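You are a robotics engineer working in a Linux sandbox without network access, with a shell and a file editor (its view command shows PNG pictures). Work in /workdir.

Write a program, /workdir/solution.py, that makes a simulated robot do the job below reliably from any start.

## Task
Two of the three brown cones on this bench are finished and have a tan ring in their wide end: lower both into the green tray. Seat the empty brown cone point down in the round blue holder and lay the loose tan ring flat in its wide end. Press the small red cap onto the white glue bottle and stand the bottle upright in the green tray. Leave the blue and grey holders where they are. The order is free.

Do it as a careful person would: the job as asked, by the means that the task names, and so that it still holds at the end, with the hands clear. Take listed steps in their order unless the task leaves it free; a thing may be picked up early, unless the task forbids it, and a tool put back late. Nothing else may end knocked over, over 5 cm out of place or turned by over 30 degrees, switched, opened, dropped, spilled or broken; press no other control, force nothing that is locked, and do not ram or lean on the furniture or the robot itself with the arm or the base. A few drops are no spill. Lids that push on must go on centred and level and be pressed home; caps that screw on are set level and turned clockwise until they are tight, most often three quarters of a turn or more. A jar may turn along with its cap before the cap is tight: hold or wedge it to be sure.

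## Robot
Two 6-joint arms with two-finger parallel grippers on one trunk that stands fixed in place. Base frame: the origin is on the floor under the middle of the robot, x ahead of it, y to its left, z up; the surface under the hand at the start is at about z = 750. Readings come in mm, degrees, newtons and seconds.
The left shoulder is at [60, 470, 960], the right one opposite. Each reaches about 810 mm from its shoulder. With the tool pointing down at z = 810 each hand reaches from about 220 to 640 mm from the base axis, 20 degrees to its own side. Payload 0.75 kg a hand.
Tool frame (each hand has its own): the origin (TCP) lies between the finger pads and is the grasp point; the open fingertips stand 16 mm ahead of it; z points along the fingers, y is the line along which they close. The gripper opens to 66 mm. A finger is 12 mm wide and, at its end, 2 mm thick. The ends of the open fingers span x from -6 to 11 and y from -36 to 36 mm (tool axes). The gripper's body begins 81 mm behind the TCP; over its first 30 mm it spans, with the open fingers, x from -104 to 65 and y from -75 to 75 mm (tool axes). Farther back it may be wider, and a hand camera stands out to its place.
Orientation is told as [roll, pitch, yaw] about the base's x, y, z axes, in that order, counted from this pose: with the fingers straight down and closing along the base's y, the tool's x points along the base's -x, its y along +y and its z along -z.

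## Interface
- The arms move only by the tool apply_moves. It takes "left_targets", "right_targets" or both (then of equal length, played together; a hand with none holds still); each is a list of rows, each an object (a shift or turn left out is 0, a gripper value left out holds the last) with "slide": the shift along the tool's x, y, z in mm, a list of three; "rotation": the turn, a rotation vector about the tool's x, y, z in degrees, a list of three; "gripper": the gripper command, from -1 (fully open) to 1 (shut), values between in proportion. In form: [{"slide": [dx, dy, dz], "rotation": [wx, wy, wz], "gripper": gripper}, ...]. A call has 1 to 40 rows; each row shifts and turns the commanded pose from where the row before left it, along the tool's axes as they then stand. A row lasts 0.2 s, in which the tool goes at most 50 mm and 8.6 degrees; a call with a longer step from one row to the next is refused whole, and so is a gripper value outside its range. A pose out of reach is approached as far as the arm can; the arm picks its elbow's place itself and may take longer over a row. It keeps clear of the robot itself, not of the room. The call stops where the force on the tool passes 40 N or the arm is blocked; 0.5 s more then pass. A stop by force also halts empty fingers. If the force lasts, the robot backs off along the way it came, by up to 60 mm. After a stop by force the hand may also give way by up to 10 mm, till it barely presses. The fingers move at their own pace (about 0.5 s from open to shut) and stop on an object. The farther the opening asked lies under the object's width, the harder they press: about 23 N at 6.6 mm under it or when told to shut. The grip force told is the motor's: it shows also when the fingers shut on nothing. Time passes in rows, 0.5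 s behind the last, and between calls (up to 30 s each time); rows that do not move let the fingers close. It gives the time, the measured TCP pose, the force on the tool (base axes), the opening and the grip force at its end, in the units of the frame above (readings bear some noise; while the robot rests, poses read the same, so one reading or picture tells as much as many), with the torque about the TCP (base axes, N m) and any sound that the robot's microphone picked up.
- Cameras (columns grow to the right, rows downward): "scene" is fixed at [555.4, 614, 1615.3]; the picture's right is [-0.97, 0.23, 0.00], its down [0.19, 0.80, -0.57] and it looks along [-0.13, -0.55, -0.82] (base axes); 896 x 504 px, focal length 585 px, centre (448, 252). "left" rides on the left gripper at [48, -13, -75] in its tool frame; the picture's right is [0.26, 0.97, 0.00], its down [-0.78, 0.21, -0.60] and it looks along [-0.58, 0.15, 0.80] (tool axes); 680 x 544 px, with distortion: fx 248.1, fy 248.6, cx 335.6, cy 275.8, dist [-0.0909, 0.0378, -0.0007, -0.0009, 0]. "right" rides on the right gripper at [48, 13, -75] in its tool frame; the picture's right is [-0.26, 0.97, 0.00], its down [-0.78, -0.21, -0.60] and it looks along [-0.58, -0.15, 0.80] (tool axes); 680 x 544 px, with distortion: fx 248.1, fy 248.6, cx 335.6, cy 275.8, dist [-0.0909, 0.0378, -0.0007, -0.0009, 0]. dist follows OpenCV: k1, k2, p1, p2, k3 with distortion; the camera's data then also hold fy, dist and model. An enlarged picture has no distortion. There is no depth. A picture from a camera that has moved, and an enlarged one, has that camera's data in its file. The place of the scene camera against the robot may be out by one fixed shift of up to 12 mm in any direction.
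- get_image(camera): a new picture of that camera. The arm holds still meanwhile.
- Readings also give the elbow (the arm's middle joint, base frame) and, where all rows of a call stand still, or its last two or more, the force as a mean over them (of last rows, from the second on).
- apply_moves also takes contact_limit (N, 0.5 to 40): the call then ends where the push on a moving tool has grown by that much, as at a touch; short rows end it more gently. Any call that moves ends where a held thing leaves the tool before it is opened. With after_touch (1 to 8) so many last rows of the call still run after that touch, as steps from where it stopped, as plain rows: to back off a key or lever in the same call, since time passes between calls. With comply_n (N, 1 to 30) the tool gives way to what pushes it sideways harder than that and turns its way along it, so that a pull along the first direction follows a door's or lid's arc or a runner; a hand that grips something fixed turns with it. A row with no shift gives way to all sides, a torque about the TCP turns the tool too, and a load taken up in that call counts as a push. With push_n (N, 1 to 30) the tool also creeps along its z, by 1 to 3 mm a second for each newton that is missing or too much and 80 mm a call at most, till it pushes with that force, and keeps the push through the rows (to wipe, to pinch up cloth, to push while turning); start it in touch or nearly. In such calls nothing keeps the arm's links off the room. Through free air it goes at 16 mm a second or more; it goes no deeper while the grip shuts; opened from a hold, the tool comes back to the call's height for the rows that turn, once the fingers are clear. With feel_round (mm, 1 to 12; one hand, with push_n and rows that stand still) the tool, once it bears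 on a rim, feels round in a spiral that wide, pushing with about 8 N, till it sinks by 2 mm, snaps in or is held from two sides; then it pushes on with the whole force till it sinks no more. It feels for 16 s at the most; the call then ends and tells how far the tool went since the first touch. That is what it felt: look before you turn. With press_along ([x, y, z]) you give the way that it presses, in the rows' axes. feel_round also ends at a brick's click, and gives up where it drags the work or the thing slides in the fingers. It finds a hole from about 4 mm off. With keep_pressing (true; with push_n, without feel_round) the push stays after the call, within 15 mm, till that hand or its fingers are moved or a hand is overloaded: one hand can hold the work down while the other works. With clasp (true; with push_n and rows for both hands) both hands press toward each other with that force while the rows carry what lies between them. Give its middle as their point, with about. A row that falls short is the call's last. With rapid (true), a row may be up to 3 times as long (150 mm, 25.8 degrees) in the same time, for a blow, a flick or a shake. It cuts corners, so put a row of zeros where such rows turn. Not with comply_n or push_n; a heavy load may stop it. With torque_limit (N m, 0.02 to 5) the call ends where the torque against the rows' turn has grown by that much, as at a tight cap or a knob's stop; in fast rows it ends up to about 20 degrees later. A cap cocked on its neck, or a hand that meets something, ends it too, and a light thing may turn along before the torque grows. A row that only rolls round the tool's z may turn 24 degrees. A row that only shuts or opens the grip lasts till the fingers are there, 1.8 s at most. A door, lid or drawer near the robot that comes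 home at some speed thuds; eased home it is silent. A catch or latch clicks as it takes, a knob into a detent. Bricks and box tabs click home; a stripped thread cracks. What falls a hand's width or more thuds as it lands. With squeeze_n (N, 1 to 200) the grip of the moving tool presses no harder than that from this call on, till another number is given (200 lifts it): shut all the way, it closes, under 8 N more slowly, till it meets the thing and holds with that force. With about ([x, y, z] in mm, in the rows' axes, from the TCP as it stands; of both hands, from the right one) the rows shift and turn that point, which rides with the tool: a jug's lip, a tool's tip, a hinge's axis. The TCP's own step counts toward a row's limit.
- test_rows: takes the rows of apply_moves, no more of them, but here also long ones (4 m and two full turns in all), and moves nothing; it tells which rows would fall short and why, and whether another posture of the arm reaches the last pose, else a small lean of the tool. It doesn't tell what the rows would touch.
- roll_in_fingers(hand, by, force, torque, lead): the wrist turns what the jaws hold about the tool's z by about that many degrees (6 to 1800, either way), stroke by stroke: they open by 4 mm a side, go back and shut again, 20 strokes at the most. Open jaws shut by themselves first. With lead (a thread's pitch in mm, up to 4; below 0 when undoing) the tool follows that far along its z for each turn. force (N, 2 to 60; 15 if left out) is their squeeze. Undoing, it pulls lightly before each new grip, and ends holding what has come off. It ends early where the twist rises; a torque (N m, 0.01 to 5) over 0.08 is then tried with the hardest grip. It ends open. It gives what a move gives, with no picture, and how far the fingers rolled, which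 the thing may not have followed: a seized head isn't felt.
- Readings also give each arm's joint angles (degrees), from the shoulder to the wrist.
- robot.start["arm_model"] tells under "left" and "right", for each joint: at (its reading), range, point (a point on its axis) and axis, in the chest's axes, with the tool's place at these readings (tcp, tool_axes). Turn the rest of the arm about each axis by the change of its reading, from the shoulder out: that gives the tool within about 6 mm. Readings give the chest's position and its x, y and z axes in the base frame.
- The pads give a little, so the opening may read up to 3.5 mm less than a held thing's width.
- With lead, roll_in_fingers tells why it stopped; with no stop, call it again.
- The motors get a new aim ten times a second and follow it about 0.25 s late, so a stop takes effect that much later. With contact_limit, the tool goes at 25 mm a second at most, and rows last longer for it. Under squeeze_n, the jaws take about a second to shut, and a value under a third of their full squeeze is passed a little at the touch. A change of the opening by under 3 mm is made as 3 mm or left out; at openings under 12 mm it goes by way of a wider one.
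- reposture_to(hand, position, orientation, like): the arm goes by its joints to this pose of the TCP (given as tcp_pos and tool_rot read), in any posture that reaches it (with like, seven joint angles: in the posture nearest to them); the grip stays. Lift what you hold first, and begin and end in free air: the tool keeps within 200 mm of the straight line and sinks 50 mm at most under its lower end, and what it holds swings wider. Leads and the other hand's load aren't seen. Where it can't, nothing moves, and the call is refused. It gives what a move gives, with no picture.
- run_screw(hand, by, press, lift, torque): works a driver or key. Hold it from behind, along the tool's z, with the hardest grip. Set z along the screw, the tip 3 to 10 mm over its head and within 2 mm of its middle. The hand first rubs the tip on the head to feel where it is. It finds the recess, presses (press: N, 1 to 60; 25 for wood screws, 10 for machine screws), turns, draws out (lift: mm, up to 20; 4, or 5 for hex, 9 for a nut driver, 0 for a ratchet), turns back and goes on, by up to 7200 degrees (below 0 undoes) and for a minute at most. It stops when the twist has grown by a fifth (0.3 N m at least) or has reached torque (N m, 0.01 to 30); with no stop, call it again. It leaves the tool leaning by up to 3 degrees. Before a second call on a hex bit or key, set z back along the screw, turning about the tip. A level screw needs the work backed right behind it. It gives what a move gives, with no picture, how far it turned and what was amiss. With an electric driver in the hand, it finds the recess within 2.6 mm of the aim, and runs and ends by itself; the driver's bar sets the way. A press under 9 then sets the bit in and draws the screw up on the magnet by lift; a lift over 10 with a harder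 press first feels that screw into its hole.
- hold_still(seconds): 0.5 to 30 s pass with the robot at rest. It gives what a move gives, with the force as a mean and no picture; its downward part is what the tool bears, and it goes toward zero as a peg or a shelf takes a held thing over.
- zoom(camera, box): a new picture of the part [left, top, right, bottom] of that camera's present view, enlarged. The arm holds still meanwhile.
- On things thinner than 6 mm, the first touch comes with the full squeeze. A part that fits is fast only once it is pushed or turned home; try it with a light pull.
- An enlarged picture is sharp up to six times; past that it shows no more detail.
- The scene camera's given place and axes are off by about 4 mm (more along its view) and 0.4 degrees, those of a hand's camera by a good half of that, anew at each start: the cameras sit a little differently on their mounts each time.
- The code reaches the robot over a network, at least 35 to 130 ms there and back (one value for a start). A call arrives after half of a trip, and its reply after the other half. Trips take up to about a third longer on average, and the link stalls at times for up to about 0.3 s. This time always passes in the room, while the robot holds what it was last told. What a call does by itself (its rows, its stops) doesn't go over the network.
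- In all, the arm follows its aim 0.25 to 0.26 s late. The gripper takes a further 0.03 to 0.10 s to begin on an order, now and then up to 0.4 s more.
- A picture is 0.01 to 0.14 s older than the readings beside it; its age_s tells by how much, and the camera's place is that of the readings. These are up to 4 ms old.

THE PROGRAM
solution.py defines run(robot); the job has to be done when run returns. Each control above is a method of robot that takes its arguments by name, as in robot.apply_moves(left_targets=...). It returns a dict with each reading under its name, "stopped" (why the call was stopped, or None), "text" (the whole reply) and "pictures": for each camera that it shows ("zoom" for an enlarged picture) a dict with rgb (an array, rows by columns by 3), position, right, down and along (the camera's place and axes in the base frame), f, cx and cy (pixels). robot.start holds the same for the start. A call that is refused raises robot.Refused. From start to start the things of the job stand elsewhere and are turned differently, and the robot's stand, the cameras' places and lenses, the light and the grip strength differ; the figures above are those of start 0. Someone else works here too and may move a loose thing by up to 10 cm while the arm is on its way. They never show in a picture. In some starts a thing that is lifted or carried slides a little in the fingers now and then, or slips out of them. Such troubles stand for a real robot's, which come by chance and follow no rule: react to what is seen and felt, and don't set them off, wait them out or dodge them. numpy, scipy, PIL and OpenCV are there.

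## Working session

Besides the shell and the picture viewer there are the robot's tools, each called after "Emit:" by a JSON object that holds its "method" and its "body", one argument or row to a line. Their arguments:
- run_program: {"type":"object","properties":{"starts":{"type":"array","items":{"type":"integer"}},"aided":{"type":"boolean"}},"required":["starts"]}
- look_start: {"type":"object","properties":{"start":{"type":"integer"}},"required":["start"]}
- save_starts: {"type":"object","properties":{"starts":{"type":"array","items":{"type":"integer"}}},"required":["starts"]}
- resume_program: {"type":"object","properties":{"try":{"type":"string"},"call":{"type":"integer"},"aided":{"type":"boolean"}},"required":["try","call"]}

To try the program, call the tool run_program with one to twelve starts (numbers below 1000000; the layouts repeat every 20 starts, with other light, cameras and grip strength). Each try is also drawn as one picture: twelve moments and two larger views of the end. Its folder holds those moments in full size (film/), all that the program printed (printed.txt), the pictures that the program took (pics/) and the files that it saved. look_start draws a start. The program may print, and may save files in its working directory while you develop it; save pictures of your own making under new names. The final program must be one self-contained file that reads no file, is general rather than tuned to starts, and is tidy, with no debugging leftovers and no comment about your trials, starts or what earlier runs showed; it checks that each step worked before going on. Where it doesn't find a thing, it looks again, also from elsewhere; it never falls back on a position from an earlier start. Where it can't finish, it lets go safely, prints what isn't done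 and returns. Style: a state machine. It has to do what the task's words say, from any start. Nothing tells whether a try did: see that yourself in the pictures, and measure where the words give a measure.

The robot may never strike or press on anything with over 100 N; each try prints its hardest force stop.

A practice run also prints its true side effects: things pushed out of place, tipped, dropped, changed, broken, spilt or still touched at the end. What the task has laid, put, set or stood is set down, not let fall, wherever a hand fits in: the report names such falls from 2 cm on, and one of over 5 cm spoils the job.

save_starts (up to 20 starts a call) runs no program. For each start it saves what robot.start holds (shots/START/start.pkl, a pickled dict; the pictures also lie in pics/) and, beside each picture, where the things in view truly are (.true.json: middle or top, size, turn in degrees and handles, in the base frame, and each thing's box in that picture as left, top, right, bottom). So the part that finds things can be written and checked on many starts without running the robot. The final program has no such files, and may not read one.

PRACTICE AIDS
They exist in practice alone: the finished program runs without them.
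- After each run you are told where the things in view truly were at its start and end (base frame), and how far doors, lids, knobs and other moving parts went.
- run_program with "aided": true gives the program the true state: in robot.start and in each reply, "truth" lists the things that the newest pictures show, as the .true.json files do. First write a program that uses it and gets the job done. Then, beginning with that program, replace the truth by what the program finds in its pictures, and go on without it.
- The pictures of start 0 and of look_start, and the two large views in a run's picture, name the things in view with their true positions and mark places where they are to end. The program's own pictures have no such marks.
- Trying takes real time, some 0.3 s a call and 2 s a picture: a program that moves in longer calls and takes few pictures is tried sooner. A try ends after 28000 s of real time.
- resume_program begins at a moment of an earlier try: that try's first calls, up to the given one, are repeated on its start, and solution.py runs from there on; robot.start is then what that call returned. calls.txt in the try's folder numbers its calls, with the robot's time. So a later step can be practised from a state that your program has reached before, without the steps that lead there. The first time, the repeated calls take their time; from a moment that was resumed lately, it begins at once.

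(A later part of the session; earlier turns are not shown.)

```bash
cd /workdir && wc -l src/*.py && cat src/a_geometry.py src/b_shapes.py
```

```text
  122 src/a_geometry.py
  239 src/b_shapes.py
  387 src/c_vision.py
  255 src/d_arm.py
  278 src/e_world.py
  269 src/f_plan.py
  357 src/g_job.py
 1907 total
"""Packs two finished cones and a capped glue bottle into a tray, and sets up the next cone with its ring.

Every thing on the bench is modelled as a few convex parts. Each picture is used to fit their outlines
to its edges, which corrects the poses of the things together with the errors of the cameras and of
the soft arms. Grips and places are chosen by what the arms can reach with room to spare. The state
machine (class Job, at the end) moves one thing at a time:

    survey -> choose -> approach -> grip -> carry -> lower -> [thread -> press] -> release -> check

and then chooses again. Any trouble leads to recover, and from there to another look at the bench.
"""

import collections
import contextlib
import functools
import heapq
import itertools
import re

import cv2
import numpy as np
from scipy.spatial import ConvexHull, cKDTree
from scipy.spatial.transform import Rotation

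# ---------------------------------------------------------------- geometry
# Lengths are in mm and angles in degrees. A pose is a 4 x 4 matrix.

BENCH_Z = 750.0
UP = np.array([0.0, 0.0, 1.0])
FINGERS_DOWN = np.diag([-1.0, 1.0, -1.0])


def unit(v):
    return v / np.maximum(np.linalg.norm(v, axis=-1, keepdims=True), 1e-12)


def wrap(angle, period=360.0):
    return (angle + period / 2) % period - period / 2


def rot(axis, angle):
    """The turn about axis 0, 1 or 2; a stack of turns for an array of angles."""
    a, b = (axis + 1) % 3, (axis + 2) % 3
    R = np.zeros(np.shape(angle) + (3, 3))
    R[..., axis, axis] = 1
    R[..., a, a] = R[..., b, b] = np.cos(np.radians(angle))
    R[..., b, a] = np.sin(np.radians(angle))
    R[..., a, b] = -R[..., b, a]
    return R


rot_x, rot_y, rot_z = (functools.partial(rot, axis) for axis in range(3))


def from_rotvec(v):
    return cv2.Rodrigues(np.radians(np.asarray(v, float)))[0]


def to_rotvec(R):
    return Rotation.from_matrix(R).as_rotvec(degrees=True)


def pose(position=(0, 0, 0), R=np.eye(3)):
    T = np.zeros(np.broadcast_shapes(np.shape(position)[:-1], R.shape[:-2]) + (4, 4))
    T[..., :3, :3], T[..., :3, 3], T[..., 3, 3] = R, position, 1
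    return T


def inverse(T):
    return pose(-T[:3, :3].T @ T[:3, 3], T[:3, :3].T)


def apply(T, points):
    return np.asarray(points, float) @ T[:3, :3].T + T[:3, 3]


def shifted(T, shift):
    return pose(T[..., :3, 3] + shift, T[..., :3, :3])


def nudged(T, step, pivot=None):
    """T shifted by step[:3] and turned by the rotation vector step[3:] about the pivot."""
    pivot = T[:3, 3] if pivot is None else pivot
    R = from_rotvec(step[3:])
    return pose(pivot + R @ (T[:3, 3] - pivot) + step[:3], R @ T[:3, :3])


def difference(A, B):
    """The shift and rotation vector that take pose B to pose A."""
    return np.r_[A[:3, 3] - B[:3, 3], to_rotvec(A[:3, :3] @ B[:3, :3].T)]


def lever(pivot, axes=np.eye(3)):
    """Turns a small nudge about the pivot, given in these axes, into one about the base's origin."""
    return np.block([[axes, np.radians(np.cross(pivot, axes.T).T)], [np.zeros((3, 3)), axes]])


def between(A, B, mm, degrees):
    """Poses on the straight way from A (left out) to B, in steps no longer than those given."""
    d = difference(B, A)
    n = max(1, int(np.ceil(max(np.linalg.norm(d[:3]) / mm, np.linalg.norm(d[3:]) / degrees))))
    return [nudged(A, d * k / n) for k in range(1, n + 1)]


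def bearing(v):
    return np.degrees(np.arctan2(v[1], v[0]))


def tilt(T):
    """How far the pose's z axis leans from the vertical."""
    return np.degrees(np.arccos(np.clip(T[2, 2], -1, 1)))


def level(heading):
    return rot_z(heading)[:, 0]


def aim(heading, dip):
    """Tool axes with the jaws level and the fingers pointing along the heading, dip below level."""
    return rot_z(heading) @ rot_y(dip - 90) @ FINGERS_DOWN


# ---------------------------------------------------------------- shapes
# Each thing is a few convex parts, with its origin under its middle and z along its axis.


class Part:
    """A convex body."""

    def __init__(self, *loops):
        self.points = np.vstack(loops).astype(float)
        hull = ConvexHull(self.points)
        self.faces = self.points[hull.simplices]
        self.planes = np.unique(hull.equations.round(5), axis=0)
        self.centre = (self.points.max(0) + self.points.min(0)) / 2
        self.radius = np.linalg.norm(self.points - self.centre, axis=1).max()
        ends, sides = [], []
        for face, others in enumerate(hull.neighbors):
            for corner, other in enumerate(others):
                if other > face and hull.equations[face, :3] @ hull.equations[other, :3] < 1 - 1e-7:
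                    ends.append(self.points[np.delete(hull.simplices[face], corner)])
                    sides.append(hull.equations[[face, other]])
        self.ends, self.sides = np.array(ends), np.array(sides)

    def outline(self, eye):
        """The edges that bound the part as seen from the eye, and their outward directions."""
        facing = self.sides[..., :3] @ eye + self.sides[..., 3] > 0
        ends = self.ends[facing[:, 0] != facing[:, 1]]
        out = unit(np.cross(ends[:, 0] - eye, ends[:, 1] - eye))
        return ends, out * np.sign(((ends[:, 0] - self.centre) * out).sum(1))[:, None]

    def entry(self, eye, rays):
        """Where each ray from the eye enters the part, in ray lengths; infinite if it misses."""
        result = np.full(len(rays), np.inf)
        way = self.centre - eye
        near = way @ way - np.maximum(unit(rays) @ way, 0) ** 2 < self.radius ** 2
        if near.any():
            rate = rays[near] @ self.planes[:, :3].T
            rate[np.abs(rate) < 1e-9] = 1e-9
            t = -(self.planes[:, :3] @ eye + self.planes[:, 3]) / rate
            first, last = np.where(rate < 0, t, 0).max(1), np.where(rate > 0, t, np.inf).min(1)
            result[near] = np.where(first < last, first, np.inf)
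        return result

    def depths(self, points):
        """A lower bound of each point's distance from the part; negative inside it."""
        return (points @ self.planes[:, :3].T + self.planes[:, 3]).max(-1)

    def gap(self, points, enough):
        """The distance to the nearest point, counted no farther than enough."""
        near = points[((points - self.centre) ** 2).sum(1) < (self.radius + enough) ** 2]
        return self.depths(near).min(initial=enough)

    def skin(self, spacing, lids=True):
        """Points all over the surface; without lids, the level faces are left out."""
        found = []
        for face in self.faces:
            if lids or np.ptp(face[:, 2]) > 1e-6:
                n = int(np.linalg.norm(face - np.roll(face, 1, axis=0), axis=1).max() / spacing) + 1
                a, b = np.triu_indices(n + 1)
                found.append(np.c_[a, b - a, n - b] @ face / n)
        found = np.vstack(found)
        return found[np.unique((found / spacing).round(), axis=0, return_index=True)[1]]


def loop(radius, z, n=24):
    a = np.arange(n) * 2 * np.pi / n
    return np.c_[radius * np.cos(a), radius * np.sin(a), np.full(n, float(z))]


def rounded(half_x, half_y, corner, z):
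    return np.array([np.array([sx * (half_x - corner), sy * (half_y - corner), z]) + corner * level(start + a)
                     for sx, sy, start in ((1, 1, 0), (-1, 1, 90), (-1, -1, 180), (1, -1, 270))
                     for a in (0, 22.5, 45, 67.5, 90)])


def bulged(corner, flat, corner_z, flat_z):
    """A hexagon whose sides bow a little."""
    corners = loop(corner, corner_z, 6)
    points = []
    for k, t in itertools.product(range(6), (0, 0.25, 0.5, 0.75)):
        bow = (flat - corner * np.cos(np.pi / 6)) * level(60 * k + 30) + (flat_z - corner_z) * UP
        points.append((1 - t) * corners[k] + t * corners[(k + 1) % 6] + 4 * t * (1 - t) * bow)
    return np.array(points)


def box(xs, ys, zs):
    return np.array(list(itertools.product(xs, ys, zs)), float)


class Shape:
    """Convex parts of one colour; they may have a hole through them or a hollow open at the top.

    If there is a rim, it alone gives the outline; if there are walls, they alone are in the way.
    """

    def __init__(self, colour, parts, hole=(), hollow=None, rim=None, walls=None):
        self.colour, self.parts, self.hole, self.hollow, self.walls = colour, parts, hole, hollow, walls
        self.outlined = [rim] if rim else parts
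        self.points = np.vstack([part.points for part in parts])
        self.corners = self.points[::1 + len(self.points) // 30]
        self.height = self.points[:, 2].max()
        self.centre = (self.points.max(0) + self.points.min(0)) / 2
        self.radius = np.linalg.norm(self.points - self.centre, axis=1).max()

    def cloud(self):
        if self.walls:
            return np.vstack([wall.skin(8, lids=False) for wall in self.walls])
        return np.vstack([part.skin(6) for part in self.parts])

    def hides(self, eye, points, limit):
        """Which lines of sight meet the shape within limit times the way to their point."""
        hidden = np.any([part.entry(eye, points - eye) < limit for part in self.parts], axis=0)
        if self.hollow and hidden.any():
            entry = np.minimum(self.hollow.entry(eye, points - eye), 2)
            from_above = eye[2] + entry * (points[:, 2] - eye[2]) > self.height - 0.1
            hidden &= ~(from_above & (self.hollow.depths(points) < 3))
        return hidden


HOLDER_PARTS = [Part(loop(39.8, 0, 32), loop(39.8, 6, 32)), Part(loop(28.5, 6, 32), loop(27.5, 50, 32))]
RING_RIM = bulged(32.2, 29.4, 15.2, 14.7)
TRAY_FLOOR = np.array([114.0, 139.0, 4.0])

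BLUE_HOLDER = Shape("blue", HOLDER_PARTS)
GREY_HOLDER = Shape("grey", HOLDER_PARTS)
HOLDERS = (BLUE_HOLDER, GREY_HOLDER)
CONE = Shape("brown", [Part(loop(2.3, 0, 6), loop(39.9, 97.4, 6))], hollow=Part(loop(15, 40, 6), loop(37, 97.4, 6)))
RING = Shape("tan", [Part(RING_RIM, RING_RIM - 1.5 * UP, loop(16, 0))], hole=(loop(7.7, 0), loop(7.7, 2.5)))
CAP = Shape("red", [Part(loop(6.15, 0), loop(6.0, 12), loop(4.8, 31.2), loop(3.1, 33.5))])
BOTTLE = Shape("white", [
    Part(rounded(15.3, 9.5, 9, 0), rounded(16.8, 11, 10.5, 3), rounded(16.8, 11, 10.5, 42),
         rounded(15.3, 9.8, 9.5, 52), loop(6.8, 61, 16)),
    Part(loop(7.6, 63, 16), loop(7.6, 72, 16), loop(3.8, 77, 16)),
    Part(loop(3.8, 77, 12), loop(1.2, 108, 12))])
TRAY = Shape("green", [Part(rounded(129.8, 154.8, 20, 49.2), rounded(129.8, 154.8, 20, 44.9)),
                       Part(rounded(113, 142.7, 12, 0), rounded(117, 146.7, 12, 44.9))],
             hollow=Part(rounded(114, 139, 5, 0), rounded(116, 141, 5, 49.2)),
             rim=Part(rounded(129.8, 154.8, 20, 49.2), rounded(129.8, 154.8, 20, 48.7)),
             walls=[Part(rounded(*half, 5, 0), rounded(*half, 5, 50)) for half in (TRAY_FLOOR[:2], (129, 154))])

# The hand, in the tool frame. A finger is given from its pad outward.
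BLADE_POINTS = np.vstack([box((-0.7, 9.0), (0, 1.6), (16.3,)),
                          [[-16.5, 4.1, -30], [21.4, 4.1, -30], [17.6, 24, -30], [-8, 24, -30]]])
KNUCKLE_POINTS = np.vstack([[[-15.5, 3, -26], [21.5, 3, -26], [20, 24, -26], [20, 42, -36]],
                            box((31,), (3, 42), (-42,)), box((-26, 35), (3, 42), (-54, -81))])
BLADES = {side: Shape("black", [Part(BLADE_POINTS * [1, side, 1])]) for side in (1, -1)}
KNUCKLES = {side: Shape("black", [Part(KNUCKLE_POINTS * [1, side, 1])]) for side in (1, -1)}
PALM = Shape("black", [Part(box((-36, 15), (-75, 75), (-66, -125))),
                       Part(box((-106, -36), (-26, 26), (-72, -135)))])
WRIST = Shape("black", [Part(box((15, 68), (-40, 40), (-64, -111))),
                        Part(box((15, 36), (-75, 75), (-76, -125))),
                        Part(box((-35, 35), (-45, 45), (-111, -235)))])
LINK = Shape("black", [Part(box((-45, 45), (-50, 50), (-40, 340)))])
PLATFORM = Part(box((-300, 195), (-600, 600), (780, 838)))


class Body:
    """Something with an uncertain pose: on its own, or riding on a carrier."""

    centre = np.zeros(3)

    def __init__(self, local, carrier=None):
        self.local, self.carrier = local, carrier

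    @property
    def T(self):
        return self.local if self.carrier is None else self.carrier.T @ self.local

    @property
    def position(self):
        return self.T[:3, 3]

    @property
    def middle(self):
        return apply(self.T, self.centre)

    def ride(self, carrier):
        self.local = self.T if carrier is None else inverse(carrier.T) @ self.T
        self.carrier = carrier

    def levers(self):
        """How the pose moves with a correction of this body and of each of its carriers."""
        if self.carrier is None:
            return {self: lever(self.middle)}
        return {self: lever(self.middle, self.carrier.T[:3, :3]), **self.carrier.levers()}

    def correct(self, step):
        self.local = nudged(self.local, step, apply(self.local, self.centre))


class Thing(Body):
    """A shape at a pose.

    seen is the share of its outline in the last view and quality how well that fitted. witnesses
    tells, for each viewpoint, how well the pose was borne out from there.
    """

    def __init__(self, name, shape, local, carrier=None):
        super().__init__(local, carrier)
        self.name, self.shape, self.centre = name, shape, shape.centre
        self.seen, self.quality, self.witnesses = 0.0, 0.0, {}
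        self.handled, self.fell, self.tan_seen = False, False, []

    @property
    def trust(self):
        """Over 0 if the pose is likely right; it takes two witnesses to reach 1."""
        return sum(min(weight, 0.9) for weight in self.witnesses.values())

    def at(self, T):
        return Thing(self.name, self.shape, T)


class Belief:
    """One covariance for the errors of all cameras, arms and things."""

    def __init__(self):
        self.covariance = np.zeros((0, 0))
        self.spans = {}

    def restart(self, owner, slack):
        if owner not in self.spans:
            self.spans[owner] = slice(len(self.covariance), len(self.covariance) + len(slack))
            self.covariance = np.pad(self.covariance, (0, len(slack)))
        self.covariance[self.spans[owner], :] = self.covariance[:, self.spans[owner]] = 0
        self.loosen(owner, slack)

    def loosen(self, owner, slack):
        self.covariance[self.spans[owner], self.spans[owner]] += np.diag(np.square(slack) + 1e-6)

    def levers(self, body):
        matrix = np.zeros((6, len(self.covariance)))
        for owner, part in body.levers().items():
            if owner in self.spans:
                matrix[:, self.spans[owner]] = part
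        return matrix

    def correct(self, step):
        for owner, span in self.spans.items():
            owner.correct(step[span])
```

```bash
cd /workdir && cat src/d_arm.py src/e_world.py
```

```text
# ---------------------------------------------------------------- arms
# Joints: waist, shoulder, elbow, forearm roll, wrist pitch, wrist roll.

SHOULDER = np.array([60.0, 470.0, 0.0])
UPPER_ARM = np.array([59.55, 0.0, 300.0])
FOREARM = 300.0
HAND = 199.8
FULLY_OPEN = 66.0
FULL_SQUEEZE = 200.0
LOWEST_JOINTS = np.array([-110, -80, 42, -165, -98, -166])
HIGHEST_JOINTS = np.array([110, 63, 165, 165, 118, 166])
SINGULAR_PITCH = 12.0
STIFFNESS = np.array([2.0, 2.35, 2.6, 0.9, 0.6, 0.3])  # N m for each degree by which a joint trails
ARM_SLACK = np.array([1.5, 1.0, 1.0, 3.0, 3.0, 3.0, 5.0, 5.0, 4.0])
ARM_DRIFT = np.array([0.1, 0.08, 0.08, 0.3, 0.25, 0.3, 0.3, 0.3, 0.3])
MOUNT_SLACK = np.array([3.0, 3.0, 3.0, 0.25, 0.25, 0.25])


class Trouble(Exception):
    """A step did not go as planned."""


class OutOfReach(Trouble):
    """The arm has no usable posture for a pose."""


def links(shoulder, q):
    """The poses of upper arm, forearm, wrist and tool."""
    upper = pose(shoulder, rot_z(q[0]) @ rot_y(q[1]))
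    fore = upper @ pose(UPPER_ARM, rot_y(q[2]))
    wrist = fore @ pose(FOREARM * UP, rot_z(q[3]) @ rot_y(q[4]))
    return upper, fore, wrist, wrist @ pose(HAND * UP, rot_z(q[5]))


def joint_levers(shoulder, q):
    """The nudge about the base's origin that a degree of each joint gives the tool."""
    upper, fore, wrist, _ = links(shoulder, q)
    axes = np.array([UP, upper[:3, 1], fore[:3, 1], fore[:3, 2], wrist[:3, 1], wrist[:3, 2]])
    points = np.array([link[:3, 3] for link in (upper, upper, fore, wrist, wrist, wrist)])
    return np.c_[np.radians(np.cross(points, axes)), axes].T


def solutions(shoulder, T):
    """Joints for the tool poses, for both signs of the wrist pitch; NaN where out of reach."""
    way = T[..., :3, 3] - HAND * T[..., :3, 2] - shoulder
    out, length = np.hypot(way[..., 0], way[..., 1]), np.linalg.norm(UPPER_ARM)
    cosine = ((way ** 2).sum(-1) - length ** 2 - FOREARM ** 2) / (2 * length * FOREARM)
    bend = np.arccos(np.where(np.abs(cosine) < 1, cosine, np.nan))
    lean = np.arctan2(out, way[..., 2]) - np.arctan2(FOREARM * np.sin(bend), length + FOREARM * np.cos(bend))
    crank = np.arctan2(UPPER_ARM[0], UPPER_ARM[2])
    arm = np.degrees([np.arctan2(way[..., 1], way[..., 0]), lean - crank, bend + crank])
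    W = rot_y(-arm[1] - arm[2]) @ rot_z(-arm[0]) @ T[..., :3, :3]
    return np.array([np.stack([*arm, *np.degrees([np.arctan2(k * W[..., 1, 2], k * W[..., 0, 2]),
                                                  k * np.arccos(np.clip(W[..., 2, 2], -1, 1)),
                                                  np.arctan2(k * W[..., 2, 1], -k * W[..., 2, 0])])], -1)
                     for k in (1, -1)])


def row(A, B):
    """The row of apply_moves that leads from pose A to pose B."""
    step = inverse(A) @ B
    return {"slide": step[:3, 3].tolist(), "rotation": to_rotvec(step[:3, :3]).tolist()}


class Arm:
    """One arm. q holds the joints as read; T is the true tool pose, as far as pictures tell it."""

    def __init__(self, robot, side, belief, sounds):
        self.robot, self.side, self.belief, self.sounds = robot, side, belief, sounds
        self.outward = 1 if side == "left" else -1
        self.signs = np.array([-self.outward, 1, 1, -self.outward, 1, -self.outward])
        self.shoulder = robot.start["chest position"] + self.outward * SHOULDER * [self.outward, 1, 1]
        self.errors = np.zeros(9)
        self.extra_lead = np.zeros((3, 6))
        self.q, self.held, self.in_step = None, None, False
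        belief.restart(self, ARM_SLACK)
        self.note(robot.start)
        self.command = self.q + self.lead(self.q, 0)
        self.mount = inverse(self.read(self.q)) @ camera_pose(robot.start["pictures"][side])
        self.camera = Body(self.mount, self)
        belief.restart(self.camera, MOUNT_SLACK)

    def read(self, q):
        return links(self.shoulder, q)[3]

    def true(self, q):
        return shifted(self.read(q + self.errors[:6]), self.errors[6:])

    def solve(self, T):
        """The joint readings at which the tool is truly at the poses, for both wrist postures."""
        return solutions(self.shoulder, shifted(T, -self.errors[6:])) - self.errors[:6]

    def nearest(self, T, q):
        options = self.solve(T)
        options[:, 3::2] = q[3::2] + wrap(options[:, 3::2] - q[3::2])
        if np.isnan(options).any():
            raise OutOfReach("out of reach")
        return options[np.abs(options - q).sum(1).argmin()]

    def levers(self):
        return {self: np.c_[joint_levers(self.shoulder + self.errors[6:], self.q + self.errors[:6]), np.eye(6, 3)]}

    def correct(self, step):
        self.errors = self.errors + step
        self.T = self.true(self.q)

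    def take_pose(self, T, q):
        """Adopts the joints near q that give the tool pose as read, which is finer than they are."""
        J = np.linalg.solve(lever(T[:3, 3]), joint_levers(self.shoulder, q)) * np.repeat([1, 3], 3)[:, None]
        miss = difference(T, self.read(q)) * np.repeat([1, 3], 3)
        q = q + np.linalg.solve(J.T @ J + 0.05 * np.eye(6), J.T @ miss)
        if self.q is not None:
            self.belief.loosen(self, ARM_DRIFT * np.sqrt(min(np.abs(q - self.q).max() / 30, 2)))
        self.q, self.T = q, self.true(q)

    def note(self, reply):
        R = Rotation.from_euler("xyz", reply[f"{self.side}_tool_rot"], degrees=True).as_matrix()
        joints = np.delete(reply[f"{self.side}_joint angles"], 2) * self.signs
        self.take_pose(pose(reply[f"{self.side}_tcp_pos"], R @ FINGERS_DOWN), joints)
        self.opening = reply[f"{self.side}_opening"]

    def blades(self, opening=None):
        half = (self.opening if opening is None else opening) / 2
        return [Thing("finger", BLADES[side], pose([0, side * half, 0]), self) for side in (1, -1)]

    def behind_blades(self, opening=None):
        half = (self.opening if opening is None else opening) / 2
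        return [Thing("knuckle", KNUCKLES[side], pose([0, side * half, 0]), self) for side in (1, -1)] \
            + [Thing("palm", PALM, np.eye(4), self)]

    def hand(self, opening=None):
        return self.blades(opening) + self.behind_blades(opening) + [Thing("wrist", WRIST, np.eye(4), self)]

    def whole(self):
        upper, fore = links(self.shoulder, self.q)[:2]
        return self.hand() + [Thing("link", LINK, T) for T in (upper @ pose(UPPER_ARM * [0.4, 0, 0]), fore)]

    def lead(self, q, way):
        """How far the command must lie ahead of each joint to move it that way, or to hold it (0)."""
        upper, fore, wrist, tool = (link[:3, 3] @ level(q[0]) / 300 for link in links(np.zeros(3), q))
        on_shoulder = 0.45 * fore + 0.4 * wrist + 0.15 * tool - upper
        on_elbow = 0.65 * wrist + 0.35 * tool - fore
        sag = np.array([0, 1.08 * on_shoulder, 0.4 * on_elbow, 0, 0, 0])
        friction = np.array([0.18, 0.55 + 0.6 * abs(on_shoulder), 0.5, 0.2, 0.35, 0.22])
        return way * friction - sag + self.extra_lead[way, np.arange(6)]

    def call(self, control, **arguments):
        try:
            reply = control(**arguments)
        except self.robot.Refused as refusal:
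            raise Trouble(f"refused: {refusal}") from refusal
        self.note(reply)
        self.sounds += re.findall(r"\b(snap|pop)\b", reply["text"])
        if reply["stopped"] or np.abs(self.q - self.command).max() > 15:
            self.command, self.in_step = self.q + self.lead(self.q, 0), False
            raise Trouble(f"stopped: {reply['stopped'] or 'fell short'}")
        return reply

    def send(self, commands, pace):
        """Moves the command through these joint values, at most pace mm a row."""
        rows, ends = [], []
        previous = self.command
        for command in commands:
            mm, degrees = np.linalg.norm(difference(self.read(command), self.read(previous)).reshape(2, 3), axis=1)
            n = int(max(mm / pace, degrees / 6, np.abs(command - previous).max() / 7)) + 1
            steps = np.linspace(previous, command, n + 1)
            rows += [row(self.read(a), self.read(b)) for a, b in zip(steps, steps[1:])]
            ends += list(steps[1:])
            previous = command
        for first in range(0, len(rows), 40):
            self.command = ends[:first + 40][-1]
            self.call(self.robot.apply_moves, **{f"{self.side}_targets": rows[first:first + 40]})

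    def follow(self, path, learn=True):
        """Takes the joints along the path, one point a row, and leaves them at rest."""
        commands, previous = [], self.q
        total = np.abs(np.diff(np.vstack([self.q, path]), axis=0)).sum(0)
        way = np.zeros(6, int)
        for q in path:
            before, way = way, (np.sign(q - previous) * (total > [0.05, 0.05, 0.07, 0.2, 0.15, 0.4])).astype(int)
            if (way != before)[:3].any():
                commands.append(previous + self.lead(previous, way))
            commands.append(q + self.lead(q, way))
            previous = q
        self.send(commands + commands[-1:] * 2 + [previous + self.lead(previous, 0)], 45)
        if learn:
            extra = self.extra_lead[way, np.arange(6)] + 0.5 * (previous - self.q) * np.abs(way)
            self.extra_lead[way, np.arange(6)] = np.clip(extra, -0.7, 0.7)

    def line(self, T, pace):
        """The joints on the straight way to the tool pose."""
        path = [self.q]
        for step in between(self.T, T, pace, 5):
            path.append(self.nearest(step, path[-1]))
        return np.array(path[1:])

    def swing(self, start, end, pace):
        """The joints on the straight way in joint space."""
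        coarse = np.array([self.read(q)[:3, 3] for q in np.linspace(start, end, 7)])
        length = 6 * np.linalg.norm(np.diff(coarse, axis=0), axis=1).max()
        return np.linspace(start, end, int(max(length / pace, np.abs(end - start).max() / 6)) + 2)[1:]

    def miss(self, T):
        """How far the fingertips are from where they would be at the tool pose."""
        tips = box((4,), (-20, 20), (10,))
        return np.linalg.norm(apply(T, tips) - apply(self.T, tips), axis=1).max()

    def move(self, T, pace=20, tolerance=np.inf):
        """Goes straight to the tool pose and corrects itself until it is within the tolerance."""
        self.follow(self.line(T, pace))
        for _ in range(4):
            if self.miss(T) <= tolerance:
                break
            self.follow(self.line(T, pace))
        return self.miss(T)

    def probe(self, T):
        """Goes gently down to the tool pose without insisting. Returns how far above it the tool stays."""
        self.follow(self.line(T, 4), learn=False)
        return self.T[2, 3] - T[2, 3]

    def press(self, T, force, until):
        """Presses straight down towards the tool pose, ever harder until told or up to this force.

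        The soft joints would make the tool skid sideways, so each joint is given its own share of
        the load, and what the tool still strays from the vertical through T is corrected.
        """
        correction = np.zeros(6)
        for load in np.arange(3, force + 1, 3):
            q = self.nearest(shifted(T, (self.T[2, 3] - T[2, 3]) * UP), self.q)
            correction += 0.6 * (q - self.q)
            J = np.linalg.solve(lever(T[:3, 3]), joint_levers(self.shoulder, q))
            unloaded, share = q + self.lead(q, 0) + correction, -load * np.degrees(J[2]) / 1000 / STIFFNESS
            self.send([unloaded + share] * 2, 10)
            if until() or self.T[2, 3] < T[2, 3] - 10:
                break
        self.send([unloaded + share / 3] * 2, 10)

    def reposture(self, q):
        command, before = q + self.lead(q, 0), self.command
        T, self.command = self.read(command), command
        try:
            self.call(self.robot.reposture_to, hand=self.side, position=T[:3, 3].tolist(),
                      orientation=Rotation.from_matrix(T[:3, :3] @ FINGERS_DOWN).as_euler("xyz", degrees=True).tolist(),
                      like=np.insert(command * self.signs, 2, 0).tolist())
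        except Trouble:
            self.command = before if self.command is command else self.command
            raise
        self.in_step = True

    def grip(self, opening, squeeze=FULL_SQUEEZE):
        value = float(np.clip(1 - 2 * opening / FULLY_OPEN, -1, 1))
        self.call(self.robot.apply_moves, squeeze_n=squeeze, **{f"{self.side}_targets": [{"gripper": value}, {}]})


# ---------------------------------------------------------------- what is on the bench

BENCH_LOW, BENCH_HIGH = np.array([280.0, -560.0]), np.array([800.0, 560.0])
SCENE_SLACK = np.array([8.0, 8.0, 8.0, 0.4, 0.4, 0.4])
RESTING_SLACK = np.array([8.0, 8.0, 0.3, 0.3, 0.3, 10.0])
JOSTLE_SLACK = np.array([2.0, 2.0, 0.0, 0.0, 0.0, 0.5])
GRIP_SLACK = np.array([1.5, 0.6, 1.5, 2.0, 3.0, 2.0])
CREEP_SLACK = np.array([2.0, 0.2, 2.0, 0.7, 3.0, 0.7])
SLIDE_SLACK = np.array([6.0, 0.5, 6.0, 3.0, 12.0, 3.0])
STRAY = 150.0
CONE_SEAT = 4.0
RING_SEAT = 83.0
CAP_SEAT = 79.0
PERCHES = {"ring": ("empty cone", RING_SEAT, [2.0, 2.0, 3.0, 6.0, 6.0, 6.0]),
           "cap": ("bottle", CAP_SEAT, [0.5, 0.5, 1.5, 1.0, 1.0, 1.0])}
CONE_SLOPE = 18.5
FINGER_TIP = np.array([4.0, 0.0, 16.3])


def resting(shape, R, turns):
    """The shape lying on the level with these axes, its middle over the origin, at each turn."""
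    T = pose(-R @ shape.centre, R)
    return list(pose(R=rot_z(np.array(turns))) @ shifted(T, -apply(T, shape.points)[:, 2].min() * UP))


def grips(headings, dips, height, depth, cost):
    """Tool poses with the fingertips that deep past a point on the z axis, each with its cost."""
    return [(pose(height * UP - aim(heading, dip) @ (FINGER_TIP - depth * UP), aim(heading, dip)), cost(heading, dip))
            for heading in headings for dip in dips]


def grips_across(twists, depth, lean=1.0):
    """Grips on something that lies along the x axis, leaning over its top by no more than this sine.

    The closing fingers turn it by the twist.
    """
    return grips([end + twist for end in (0, 180) for twist in twists], range(30, 151, 10), 0, depth,
                 lambda heading, dip: 8 + abs(wrap(heading, 180)) / 8 if aim(heading, dip)[0, 2] > -lean else np.inf)


ALL_ROUND, SIXTH, FLATS = range(0, 360, 15), range(0, 60, 20), range(0, 360, 60)
UPRIGHT, OVER = np.eye(3), rot_x(180)
# How a kind of thing rests, as it should and after a fall, and the fit that counts as finding it.
# Then how it is taken: standing, or lying and at which height along its axis; the opening for that and
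# the widths that the fingers may close on; how far off the hand pauses and how high it lifts at first;
# and how hard it is held, which for a cone is lightly, as its taper turns the squeeze into a shove.
Kind = collections.namedtuple(
    "Kind", "shape usual fallen sure standing lying waist opening widths standoff lift squeeze",
    defaults=[None] * 7 + [FULL_SQUEEZE])
CONES = Kind(
    CONE, resting(CONE, UPRIGHT, SIXTH),
    resting(CONE, rot_y(90 - CONE_SLOPE) @ rot_z(-30), ALL_ROUND) + resting(CONE, OVER, SIXTH), 0.55,
    grips(FLATS, (14, 20, 28, 35), 57.5, 0, lambda _, dip: (dip - 22) ** 2 / 60),
    grips_across((-24, -12, 0, 12, 24), 10, 0.36), 53, FULLY_OPEN, (34, 63), 75, 60, 8.0)
KINDS = {
    "tray": Kind(TRAY, resting(TRAY, UPRIGHT, range(0, 180, 10)), [], 0.4),
    "blue holder": Kind(BLUE_HOLDER, [np.eye(4)], [], 0.5),
    "grey holder": Kind(GREY_HOLDER, [np.eye(4)], [], 0.5),
    "first cone": CONES,
    "second cone": CONES,
    "empty cone": CONES,
    "ring": Kind(
        RING, resting(RING, UPRIGHT, SIXTH), resting(RING, OVER, SIXTH), 0.6,
        grips(FLATS, range(50, 131, 10), 14.7, 8, lambda _, dip: abs(dip - 90) / 10),
        None, None, FULLY_OPEN, (52, 62), 55, 40),
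    "cap": Kind(
        CAP, [np.eye(4)], resting(CAP, rot_y(92.4), ALL_ROUND), 0.72,
        grips(ALL_ROUND, (50, 60, 70, 80, 90, 105), 23, 8, lambda _, dip: abs(dip - 80) / 15),
        grips_across(range(-45, 46, 15), 2.5), 19, 36, (5, 15), 60, 40),
    "bottle": Kind(
        BOTTLE, resting(BOTTLE, UPRIGHT, range(0, 180, 45)), resting(BOTTLE, rot_x(90), ALL_ROUND), 0.45,
        grips(ALL_ROUND, (30, 45, 60, 75, 90, 140), 67.5, 4, lambda _, dip: abs(dip - 60) / 15),
        grips_across(range(-45, 46, 15), 5), 70, 42, (9, 24), 75, 40),
}


class World:
    """The things found so far, and the cameras that keep them up to date."""

    def __init__(self, robot):
        self.robot, self.belief, self.things, self.sounds = robot, Belief(), {}, []
        self.arms = {side: Arm(robot, side, self.belief, self.sounds) for side in ("left", "right")}
        self.scene = Body(camera_pose(robot.start["pictures"]["scene"]))
        self.belief.restart(self.scene, SCENE_SLACK)
        self.white = {name: bench_colour(picture["rgb"]) for name, picture in robot.start["pictures"].items()}
        self.viewpoints = set()
        self.overview = self.view("scene", robot.start["pictures"]["scene"])

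    def view(self, name, picture=None):
        picture = picture or self.robot.get_image(camera=name)["pictures"][name]
        own = self.arms.get(name)
        camera = own.camera if own else self.scene
        blinds = [part for arm in self.arms.values()
                  for part in (arm.blades() + arm.behind_blades() if arm is own else arm.whole())]
        eye = camera.position
        viewpoint = next((earlier for earlier in self.viewpoints if np.linalg.norm(earlier - eye) < 80), tuple(eye))
        self.viewpoints.add(viewpoint)
        return View(picture, camera, self.white[name], blinds, viewpoint)

    def zoom(self, point, span):
        """The scene camera's view of about span mm around the point."""
        whole = self.overview
        size = whole.size * np.clip(span / whole.pixel(point) / whole.size[1], 1 / 6, 1)
        corner = np.clip(whole.project(point)[0] - size / 2, 0, whole.size - size)
        frame = np.r_[corner, corner + size].astype(int).tolist()
        return self.view("scene", self.robot.zoom(camera="scene", box=frame)["pictures"]["zoom"])

    def snapped(self):
        """Whether the cap was heard to snap on and has not popped off since."""
        return self.sounds[-1:] == ["snap"]

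    def in_tray(self, thing):
        tray = self.things.get("tray", thing)
        return tray is not thing and (np.abs(apply(inverse(tray.T), thing.middle)[:2]) < TRAY_FLOOR[:2]).all()

    def holder_of(self, thing):
        """The holder that the thing stands in, if any."""
        holders = [t for t in self.things.values() if t.shape in HOLDERS]
        if thing.shape is CONE and tilt(thing.T) < 30:
            return next((t for t in holders if np.linalg.norm((t.position - thing.middle)[:2]) < 20), None)
        return None

    def seated(self, cone):
        """Whether a cone in a holder is down in its six-sided socket, rather than lodged askew."""
        return cone.position[2] - self.holder_of(cone).position[2] < CONE_SEAT + 3.5

    def riders(self, thing):
        return [t for t in self.things.values() if t.carrier is thing]

    def put(self, thing):
        """Enters the thing as resting on the bench, in the tray or in a holder."""
        holder = self.holder_of(thing)
        floor = BENCH_Z + (CONE_SEAT if holder else TRAY_FLOOR[2] * self.in_tray(thing))
        thing.ride(None)
        thing.local = shifted(thing.T, (floor - apply(thing.T, thing.shape.points)[:, 2].min()) * UP)
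        self.things[thing.name] = thing
        play = [0, 0, 5 if thing.handled else 1, 1.5, 1.5, 0] if holder else 0
        self.belief.restart(thing, np.maximum(RESTING_SLACK, play))

    def jostle(self, thing):
        """Allows for a thing having been pushed a little by the work."""
        if thing and thing.carrier is None:
            self.belief.loosen(thing, JOSTLE_SLACK)

    def settle(self, thing):
        """Enters a thing that was let go as having come to rest in the nearest way."""
        T, middle = thing.T, thing.middle
        if tilt(T) < 30:
            rest = pose(R=rot_z(bearing(T[:3, 0])))
        else:
            rest = max(KINDS[thing.name].fallen, key=lambda rest: rest[:3, 2] @ T[:3, 2])
        thing.carrier, thing.local = None, shifted(rest, middle - apply(rest, thing.centre))
        self.put(thing)

    def perch(self, thing, local=None):
        """Enters the ring as lying in its cone, or the cap as sitting on the bottle."""
        host, height, slack = PERCHES[thing.name]
        thing.carrier, thing.local = self.things[host], pose(height * UP) if local is None else local
        self.things[thing.name] = thing
        self.belief.restart(thing, slack)

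    def apart_from(self, thing):
        return [t for t in self.things.values() if thing not in (t, t.carrier)]

    def follow_slide(self, view, thing):
        """Finds the held thing anew if looser fits, lower in the fingers, show that it has slid."""
        others, riders = self.apart_from(thing), self.riders(thing)
        down = -thing.carrier.T[2, :3] * [1, 0, 1]
        starts = [(0, CREEP_SLACK)] + [(drop, SLIDE_SLACK) for drop in (0, 10, 20, 30)]
        still, *slid = (try_out(view, Thing(thing.name, thing.shape, shifted(thing.local, drop * down), thing.carrier),
                                slack, others, riders, True) for drop, slack in starts)
        best = max(slid, key=merit)
        if merit(best) > max(merit(still) + 0.12, 0.35):
            thing.local = best.local
        self.belief.loosen(thing, CREEP_SLACK)

    def update(self, view):
        """Corrects everything by the view, leaving out what is not where it was thought to be."""
        for thing in self.things.values():
            thing.seen = thing.quality = 0.0
        things = [t for t in self.things.values() if view.covers(t)]
        arm = view.camera.carrier
        fingers = [b for b in view.blinds if b.name == "finger" and b.carrier is arm and not arm.held]
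        for _ in range(3):
            fit = Fit(self.belief, view, things + fingers, self.things.values())
            fit.search()
            fit.search()
            fit.refine()
            if not any(astray(t) for t in things):
                fit.keep()
                break
            fit.undo()
            things = [t for t in things if not astray(t)]
        for thing in self.things.values():
            if merit(thing) > 0.3:
                thing.witnesses[view.viewpoint] = max(merit(thing), thing.witnesses.get(view.viewpoint, 0))
            elif astray(thing) and thing.seen > 0.5 and (arm or view.viewpoint in thing.witnesses):
                thing.witnesses = {"against": -0.45}

    def candidates(self, view, thing, near):
        """Poses of the thing that fit the view, the likelier kinds first, each with a handicap."""
        kind, others = KINDS[thing.name], self.apart_from(thing)
        low, high = BENCH_LOW, BENCH_HIGH
        if near is not None:
            low, high = np.maximum(low, near[:2] - STRAY), np.minimum(high, near[:2] + STRAY)
        disturbed = thing.handled or thing.name in self.things and thing.trust <= 0
        host, height, slack = PERCHES.get(thing.name, (None, 0, 0))
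        if thing.handled and host in self.things and tilt(self.things[host].T) < 10:
            trial = Thing(thing.name, thing.shape, pose(height * UP), self.things[host])
            yield try_out(view, trial, slack, others, search=True), -0.1
        riders = [t for t in self.riders(thing) if t.shape is CAP and self.snapped()]
        for rests, handicap in ((kind.usual, 0.0), (kind.fallen if disturbed else [], 0.05)):
            for trial in detect(view, thing, riders, others, rests, low, high) if rests else ():
                yield trial, handicap

    def find(self, view, name, near=None):
        """Looks for the thing in the view and adopts a find that clearly beats what was known."""
        if name == "cap" and self.snapped():
            return False
        kind = KINDS[name]
        thing = self.things.get(name) or Thing(name, kind.shape, np.eye(4))
        earlier = max(thing.witnesses.values(), default=0) if near is None else merit(thing) + 0.15
        best, to_beat = None, max(kind.sure, merit(thing) + 0.15, earlier + 0.1)
        for trial, handicap in self.candidates(view, thing, near) if to_beat < 1 else ():
            if merit(trial) - handicap > to_beat and trial.seen > 0.35:
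                best, to_beat = trial, merit(trial) - handicap
            if to_beat > 0.93:
                break
        if best is None:
            return False
        thing.local = pose(best.position, thing.T[:3, :3]) if thing.shape in HOLDERS else best.local
        thing.carrier, thing.tan_seen = best.carrier, []
        thing.witnesses = {view.viewpoint: merit(best)}
        if best.carrier:
            self.perch(thing, best.local)
        else:
            self.put(thing)
        fit = Fit(self.belief, view, [thing], self.things.values())
        fit.refine()
        fit.keep()
        return True

    def look(self, view, wanted=None):
        """Takes the view in. Returns the things that have turned up elsewhere in it."""
        arm = view.camera.carrier
        if arm and arm.held:
            self.follow_slide(view, arm.held)
        self.update(view)
        suspect = [t for t in self.things.values() if t.carrier is None and t.seen > 0.4 and t.shape is not TRAY
                   and (t.trust < 0 or t is wanted and t.quality < KINDS[t.name].sure)]
        return [t for t in suspect if self.find(view, t.name, t.middle)]

    def note_tan(self, view, cone):
        """Notes how much tan the cone shows in its wide end, if the view can tell."""
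        points = apply(cone.T, np.vstack([loop(radius, 88) for radius in (17, 21, 25)]))
        uv, inside = view.project(points)
        inside &= ~view.hidden(points, [t for t in self.things.values() if t.carrier is not cone] + view.blinds)
        if inside.mean() > 0.3 and merit(cone) > 0.3:
            cone.tan_seen.append(sample(view.likeness("tan"), uv[inside]).mean())

    def sort_cones(self, view):
        """Names the untouched cones after what their wide ends show; the one in the blue holder is the first."""
        cones = [t for t in self.things.values() if t.shape is CONE and not t.handled]
        for cone in cones:
            self.note_tan(view, cone)
        for cone in cones:
            del self.things[cone.name]

        def misfit(cone, name):
            in_blue = self.holder_of(cone) is self.things.get("blue holder", cone)
            tan = np.mean(cone.tan_seen or 0.55)
            return abs(tan - (name != "empty cone")) + 0.01 * (in_blue != (name == "first cone"))

        free = [name for name, kind in KINDS.items() if kind is CONES and name not in self.things]
        names = min(itertools.permutations(free, len(cones)), key=lambda names: sum(map(misfit, cones, names)))
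        for cone, name in zip(cones, names):
            cone.name, self.things[name] = name, cone
```

```bash
cd /workdir && cat src/f_plan.py
```

```text
# ---------------------------------------------------------------- planning

ROOMY = 30.0
CONE_CENTROID = 66.0
LAST_RESORT = 100.0
Way = collections.namedtuple("Way", "cost arm pose q")


class Obstacles:
    """What a moving hand has to keep clear of. Fingers and load may come close to the things aimed at."""

    def __init__(self, world, arm, aimed_at=(), carried=None):
        things = [t for t in world.things.values() if carried is None or carried not in (t, t.carrier)]
        things += [part for other in world.arms.values() if other is not arm for part in other.hand()]
        clouds = [(t, apply(t.T, t.shape.cloud)) for t in things]
        self.all = cKDTree(np.vstack([cloud for _, cloud in clouds]))
        self.beside = cKDTree(np.vstack([c for t, c in clouds if t not in aimed_at and t.carrier not in aimed_at]))

    def room(self, solids, T, exact=True):
        """The room that the solids, posed in the tool frame, have at T. Inexact: of their corners only."""
        room = np.full(T.shape[:-2], ROOMY)
        for solid in solids:
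            S = T @ solid.local
            points = solid.shape.corners @ np.swapaxes(S[..., :3, :3], -1, -2) + S[..., None, :3, 3]
            bulky = solid.name in ("palm", "wrist")
            tree = self.all if bulky else self.beside
            if exact:
                near = tree.data[tree.query_ball_point(apply(S, solid.centre), solid.shape.radius + ROOMY)]
                gap = min(part.gap(apply(inverse(S), near), ROOMY) for part in solid.shape.parts)
            else:
                gap = tree.query(points, distance_upper_bound=ROOMY)[0].min(-1)
            room = np.minimum(room, np.minimum(gap, PLATFORM.depths(points).min(-1)) + (0 if bulky else 4))
            if solid.shape.colour == "black":
                room = np.minimum(room, points[..., 2].min(-1) - BENCH_Z + (0 if bulky else 6))
        return room


def load_of(world, thing, grip):
    """The thing and what rides on it, as solids in the tool frame."""
    return [thing.at(inverse(grip))] + [t.at(inverse(grip) @ t.local) for t in world.riders(thing)]


def postures(arm, runs):
    """The best joints for each run of tool poses, and how awkward they are (infinite if unusable)."""
    q = arm.solve(runs)
    usable = ((q > LOWEST_JOINTS) & (q < HIGHEST_JOINTS)).all((-1, -2)) \
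        & (np.abs(q[..., 4]) > SINGULAR_PITCH).all(-1) & (np.ptp(q, axis=-2) < 50).all(-1)
    cost = (0.15 * np.maximum(70 - q[..., 2], 0) + 0.25 * np.maximum(28 - np.abs(q[..., 4]), 0)
            + 0.01 * np.abs(q[..., 3]) + 0.05 * np.maximum(np.abs(q[..., 3]) - 100, 0) + 0.005 * np.abs(q[..., 5]))
    cost = np.where(usable, cost.max(-1), np.inf)
    best = cost.argmin(0), np.arange(len(runs))
    return q[best], cost[best]


def backed(T, distance):
    return shifted(T, -distance * T[..., :3, 2])


def cramp(room):
    return np.interp(room, (0, 6, 12, 25), (LAST_RESORT, 7.4, 2.6, 0), left=np.inf)


def ways(arm, poses, runs, costs, bound, room):
    """The poses whose runs the arm can make, cheapest first. The exact room is only reckoned when needed."""
    q, awkward = postures(arm, runs)
    costs = costs + awkward
    usable = np.flatnonzero(costs < np.inf)
    queue = sorted((cost, False, k) for cost, k in zip(costs[usable] + cramp(bound(runs[usable])), usable))[:150]
    while queue and queue[0][0] < np.inf:
        cost, checked, k = heapq.heappop(queue)
        if checked:
            yield Way(cost, arm, poses[k], q[k, 0])
        else:
            heapq.heappush(queue, (costs[k] + cramp(room(poses[k], runs[k])), True, k))


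def lying(thing):
    return tilt(thing.T) > 30 and KINDS[thing.name].lying is not None


def closed_on(thing, tool):
    """The tool's pose in the thing's frame once the fingers have closed and turned a lying thing square."""
    turn = wrap(bearing(tool[:3, 1]) + 90 - bearing(thing.T[:3, 2]), 180) if lying(thing) else 0
    return inverse(nudged(thing.T, turn * np.eye(6)[5], apply(tool, FINGER_TIP))) @ tool


def picks(world, arm, thing):
    """Ways to take the thing; their poses are the tool's in the thing's frame."""
    kind, holder = KINDS[thing.name], world.holder_of(thing) or thing
    frame = pose(apply(thing.T, kind.waist * UP), rot_z(bearing(thing.T[:3, 2]))) if lying(thing) else thing.T
    T, costs = map(np.array, zip(*(kind.lying if lying(thing) else kind.standing)))
    T = frame @ T
    runs = np.stack([backed(T, kind.standoff), backed(T, kind.standoff / 2), T, shifted(T, kind.lift * UP)], 1)
    around, lifting = Obstacles(world, arm, [thing, holder]), Obstacles(world, arm, [holder], thing)
    hand = arm.hand(kind.opening)

    def room(_, run):
        load = load_of(world, thing, closed_on(thing, run[2]))
        return min(*(around.room(hand, T) for T in run[:3]), lifting.room(hand + load, run[3]))

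    costs = costs + np.where(T[:, 2, 2] > -0.2, np.inf, 0)
    return ways(arm, inverse(thing.T) @ T, runs, costs, lambda runs: around.room(hand, runs[:, 2], False), room)


def tray_places(world, thing, grip):
    """Poses in the tray's frame at which to let the thing go, with the cost of falling and crowding.

    A cone that is still to come is left the part of the tray that its arm reaches best.
    """
    tray, turns = world.things["tray"], rot_z(np.array(ALL_ROUND))
    if thing.shape is CONE:
        R = (turns[:, None, None] @ rot_y(np.array([80, 71, 62]))[:, None] @ turns).reshape(-1, 3, 3)
        centroid, gap = CONE_CENTROID, 5.0
    else:
        R, centroid, gap = turns, 30.0, 0.0
    R = R[(R @ grip[:3, 2])[:, 2] < -0.45]
    points = R @ (thing.shape.points - centroid * UP).T
    low, high = points.min(2), points.max(2)
    spots = box(range(-80, 81, 20), range(-100, 101, 20), (TRAY_FLOOR[2],))[:, None]
    to_wall = (TRAY_FLOOR - np.maximum(spots + high, -spots - low))[..., :2].min(-1)
    on_bench = apply(tray.T, spots)
    taken = [t.middle for t in world.things.values() if t is not thing and t.shape in (CONE, BOTTLE)]
    for cone in (world.things.get(name) for name in ("first cone", "second cone")):
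        if cone and cone is not thing and thing.shape is CONE and not world.in_tray(cone):
            shoulder = min((arm.shoulder for arm in world.arms.values()), key=lambda s: np.linalg.norm(s - cone.middle))
            handiest = on_bench[np.linalg.norm(on_bench - shoulder, axis=-1).argmin(), 0]
            taken.append(0.25 * tray.position + 0.75 * handiest)
    apart = np.linalg.norm((on_bench - taken)[..., :2], axis=-1).min(1, keepdims=True)
    costs = (0.4 * (low[:, 2].max(initial=-np.inf) - low[:, 2]) + 0.1 * np.maximum(25 - to_wall, 0)
             + 0.12 * np.maximum(110 - apart, 0) + 2 * (1 + (R @ grip[:3, 2])[:, 2]))
    usable = (to_wall > 8) & (apart > 50)
    return pose(spots + (gap - low[:, 2:]) * UP - centroid * R[:, :, 2], R)[usable], costs[usable]


def seats(thing, grip):
    """Poses in its host's frame at which to let the thing go, with the cost of meeting a socket askew."""
    if thing.shape is RING:
        tips = apply(grip, BLADE_POINTS)[:, 2].min()
        return pose((CONE.height + 3 - tips) * UP, rot_z(np.arange(0, 360, 60))), 0.0
    turns = np.arange(0, 360, 10)
    if thing.shape is CAP:
        return pose(CAP_SEAT * UP, rot_z(turns)), 0.0
    askew = np.abs(wrap(turns, 60))
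    return pose((CONE_SEAT + 1 + askew[:, None] / 4) * UP, rot_z(turns)), 0.8 * askew


def hover_height(thing, host):
    return 65.0 if host is None or host.shape in (TRAY, BLUE_HOLDER) else 35.0 if thing.shape is RING else 55.0


def set_downs(world, arm, thing, grip, poses, costs, host=None):
    """Ways to let the held thing go at one of the poses, given in the host's frame or else in the base's."""
    kind = KINDS[thing.name]
    T = (host.T if host else np.eye(4)) @ poses @ grip
    runs = np.stack([shifted(T, hover_height(thing, host) * UP), T, backed(T, kind.standoff)], 1)
    around = Obstacles(world, arm, [host] if host and host.shape is not TRAY else [], thing)
    hand = arm.hand(kind.opening)
    loaded = hand + load_of(world, thing, grip)

    def room(_, run):
        return min(around.room(loaded, run[0]), around.room(loaded, run[1]), around.room(hand, run[2]))

    return ways(arm, poses, runs, costs, lambda runs: around.room(loaded, runs[:, 1], False), room)


def plan_place(world, arm, thing, host, grip):
    """The best way to bring the thing, held with this grip, to its host, or None."""
    poses, costs = tray_places(world, thing, grip) if host.shape is TRAY else seats(thing, grip)
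    return next(set_downs(world, arm, thing, grip, poses, costs, host), None)


def plan_turn(world, arm, lay):
    """The best way to lay the held thing down near where it lay, closer and with its top towards the arm."""
    poses = np.array([nudged(lay, np.r_[shift, 0, 0, turn], apply(lay, arm.held.centre))
                      for shift in box((0, 40), (-50, 0, 50), (0,)) for turn in ALL_ROUND])
    home = (arm.shoulder - poses[:, :3, 3]).T
    costs = np.abs(wrap(bearing(poses[:, :3, 2].T) - bearing(home))) / 6 + np.linalg.norm(home, axis=0) / 20
    return next(set_downs(world, arm, arm.held, inverse(arm.held.local), poses, costs), None)


def plan_transfer(world, thing, host):
    """The way of taking the thing that serves best for the whole transfer, or None.

    If no grip on a lying thing serves, the easiest one is given, to turn the thing with.
    """
    best, lowest, feasible = None, np.inf, 0
    options = heapq.merge(*(picks(world, arm, thing) for arm in world.arms.values()), key=lambda way: way.cost)
    for pick in itertools.islice(options, 80):
        if pick.cost >= lowest or feasible >= (8 if host.shape is TRAY else 40):
            break
        place = plan_place(world, pick.arm, thing, host, closed_on(thing, thing.T @ pick.pose))
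        feasible += place is not None
        cost = pick.cost + (place.cost if place else LAST_RESORT if lying(thing) else np.inf)
        if cost < lowest:
            best, lowest = pick, cost
    return best and best._replace(cost=lowest)


def raised(arm, q, height):
    """The joints with the shoulder drawn back until the tool is at least that high."""
    for lift in range(0, 60, 2):
        lifted = q - lift * np.eye(6)[1]
        if arm.true(lifted)[2, 3] >= height:
            break
    return lifted


def stretches(arm, start, end):
    """The joint path, cut in two where the wrist would straighten, which rows cannot pass."""
    if start[4] * end[4] > 0:
        return [arm.swing(start, end, 40)]
    straight = start + (end - start) * start[4] / (start[4] - end[4])
    bend = 0.8 * SINGULAR_PITCH * np.sign(end[4]) * np.eye(6)[4]
    return [arm.swing(start, straight - bend, 40), np.vstack([straight + bend, arm.swing(straight + bend, end, 40)])]


def travel(world, arm, goal):
    """Takes the arm to these joints: up, across above everything, and down."""
    solids = arm.hand() + (load_of(world, arm.held, inverse(arm.held.local)) if arm.held else [])
    obstacles = Obstacles(world, arm, carried=arm.held)
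    for height in range(900, 1200, 30):
        start, end = raised(arm, arm.q, height), raised(arm, goal, height)
        across = stretches(arm, start, end)
        if all(obstacles.room(solids, arm.true(q)) >= ROOMY for q in np.vstack(across)):
            break
    else:
        raise Trouble("no clear way")
    up = arm.swing(arm.q, start, 30) if start[1] < arm.q[1] else np.zeros((0, 6))
    if not arm.in_step:
        if len(up):
            arm.follow(up)
        arm.reposture(start)
    else:
        across[0] = np.vstack([up, across[0]])
    across[-1] = np.vstack([across[-1], arm.swing(end, goal, 25)])
    arm.follow(across[0])
    for stretch in across[1:]:
        arm.reposture(stretch[0])
        arm.follow(stretch[1:])


def park(world, arm):
    """Folds the arm back over the robot's own platform, out of the way and out of the picture."""
    T = pose(arm.shoulder + 265 * level(-60 * arm.outward) + 90 * UP, aim(-60 * arm.outward, 85))
    goal = solutions(arm.shoulder, T)[0]
    if np.abs(goal - arm.q).max() > 5:
        travel(world, arm, goal)


def go(world, arm, goal):
    """Takes the arm to these joints once the other one is out of the way."""
    for other in world.arms.values():
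        if other is not arm:
            park(world, other)
    travel(world, arm, goal)


def lookout(point, arms):
    """An arm and its joints from which its camera overlooks the point."""
    options = []
    for arm in arms:
        axes = [aim(bearing(point - arm.shoulder), dip) for dip in (68, 60, 75, 50)]
        q, cost = postures(arm, np.array([[backed(pose(point + 40 * UP, R), 190 / -R[2, 2])] for R in axes]))
        cost = cost + np.arange(len(axes)) + np.linalg.norm(point - arm.shoulder) / 100
        options.append((cost.min(), arm, q[cost.argmin(), 0]))
    cost, arm, q = min(options, key=lambda option: option[0])
    if np.isinf(cost):
        raise OutOfReach("no view of that place")
    return arm, q
```

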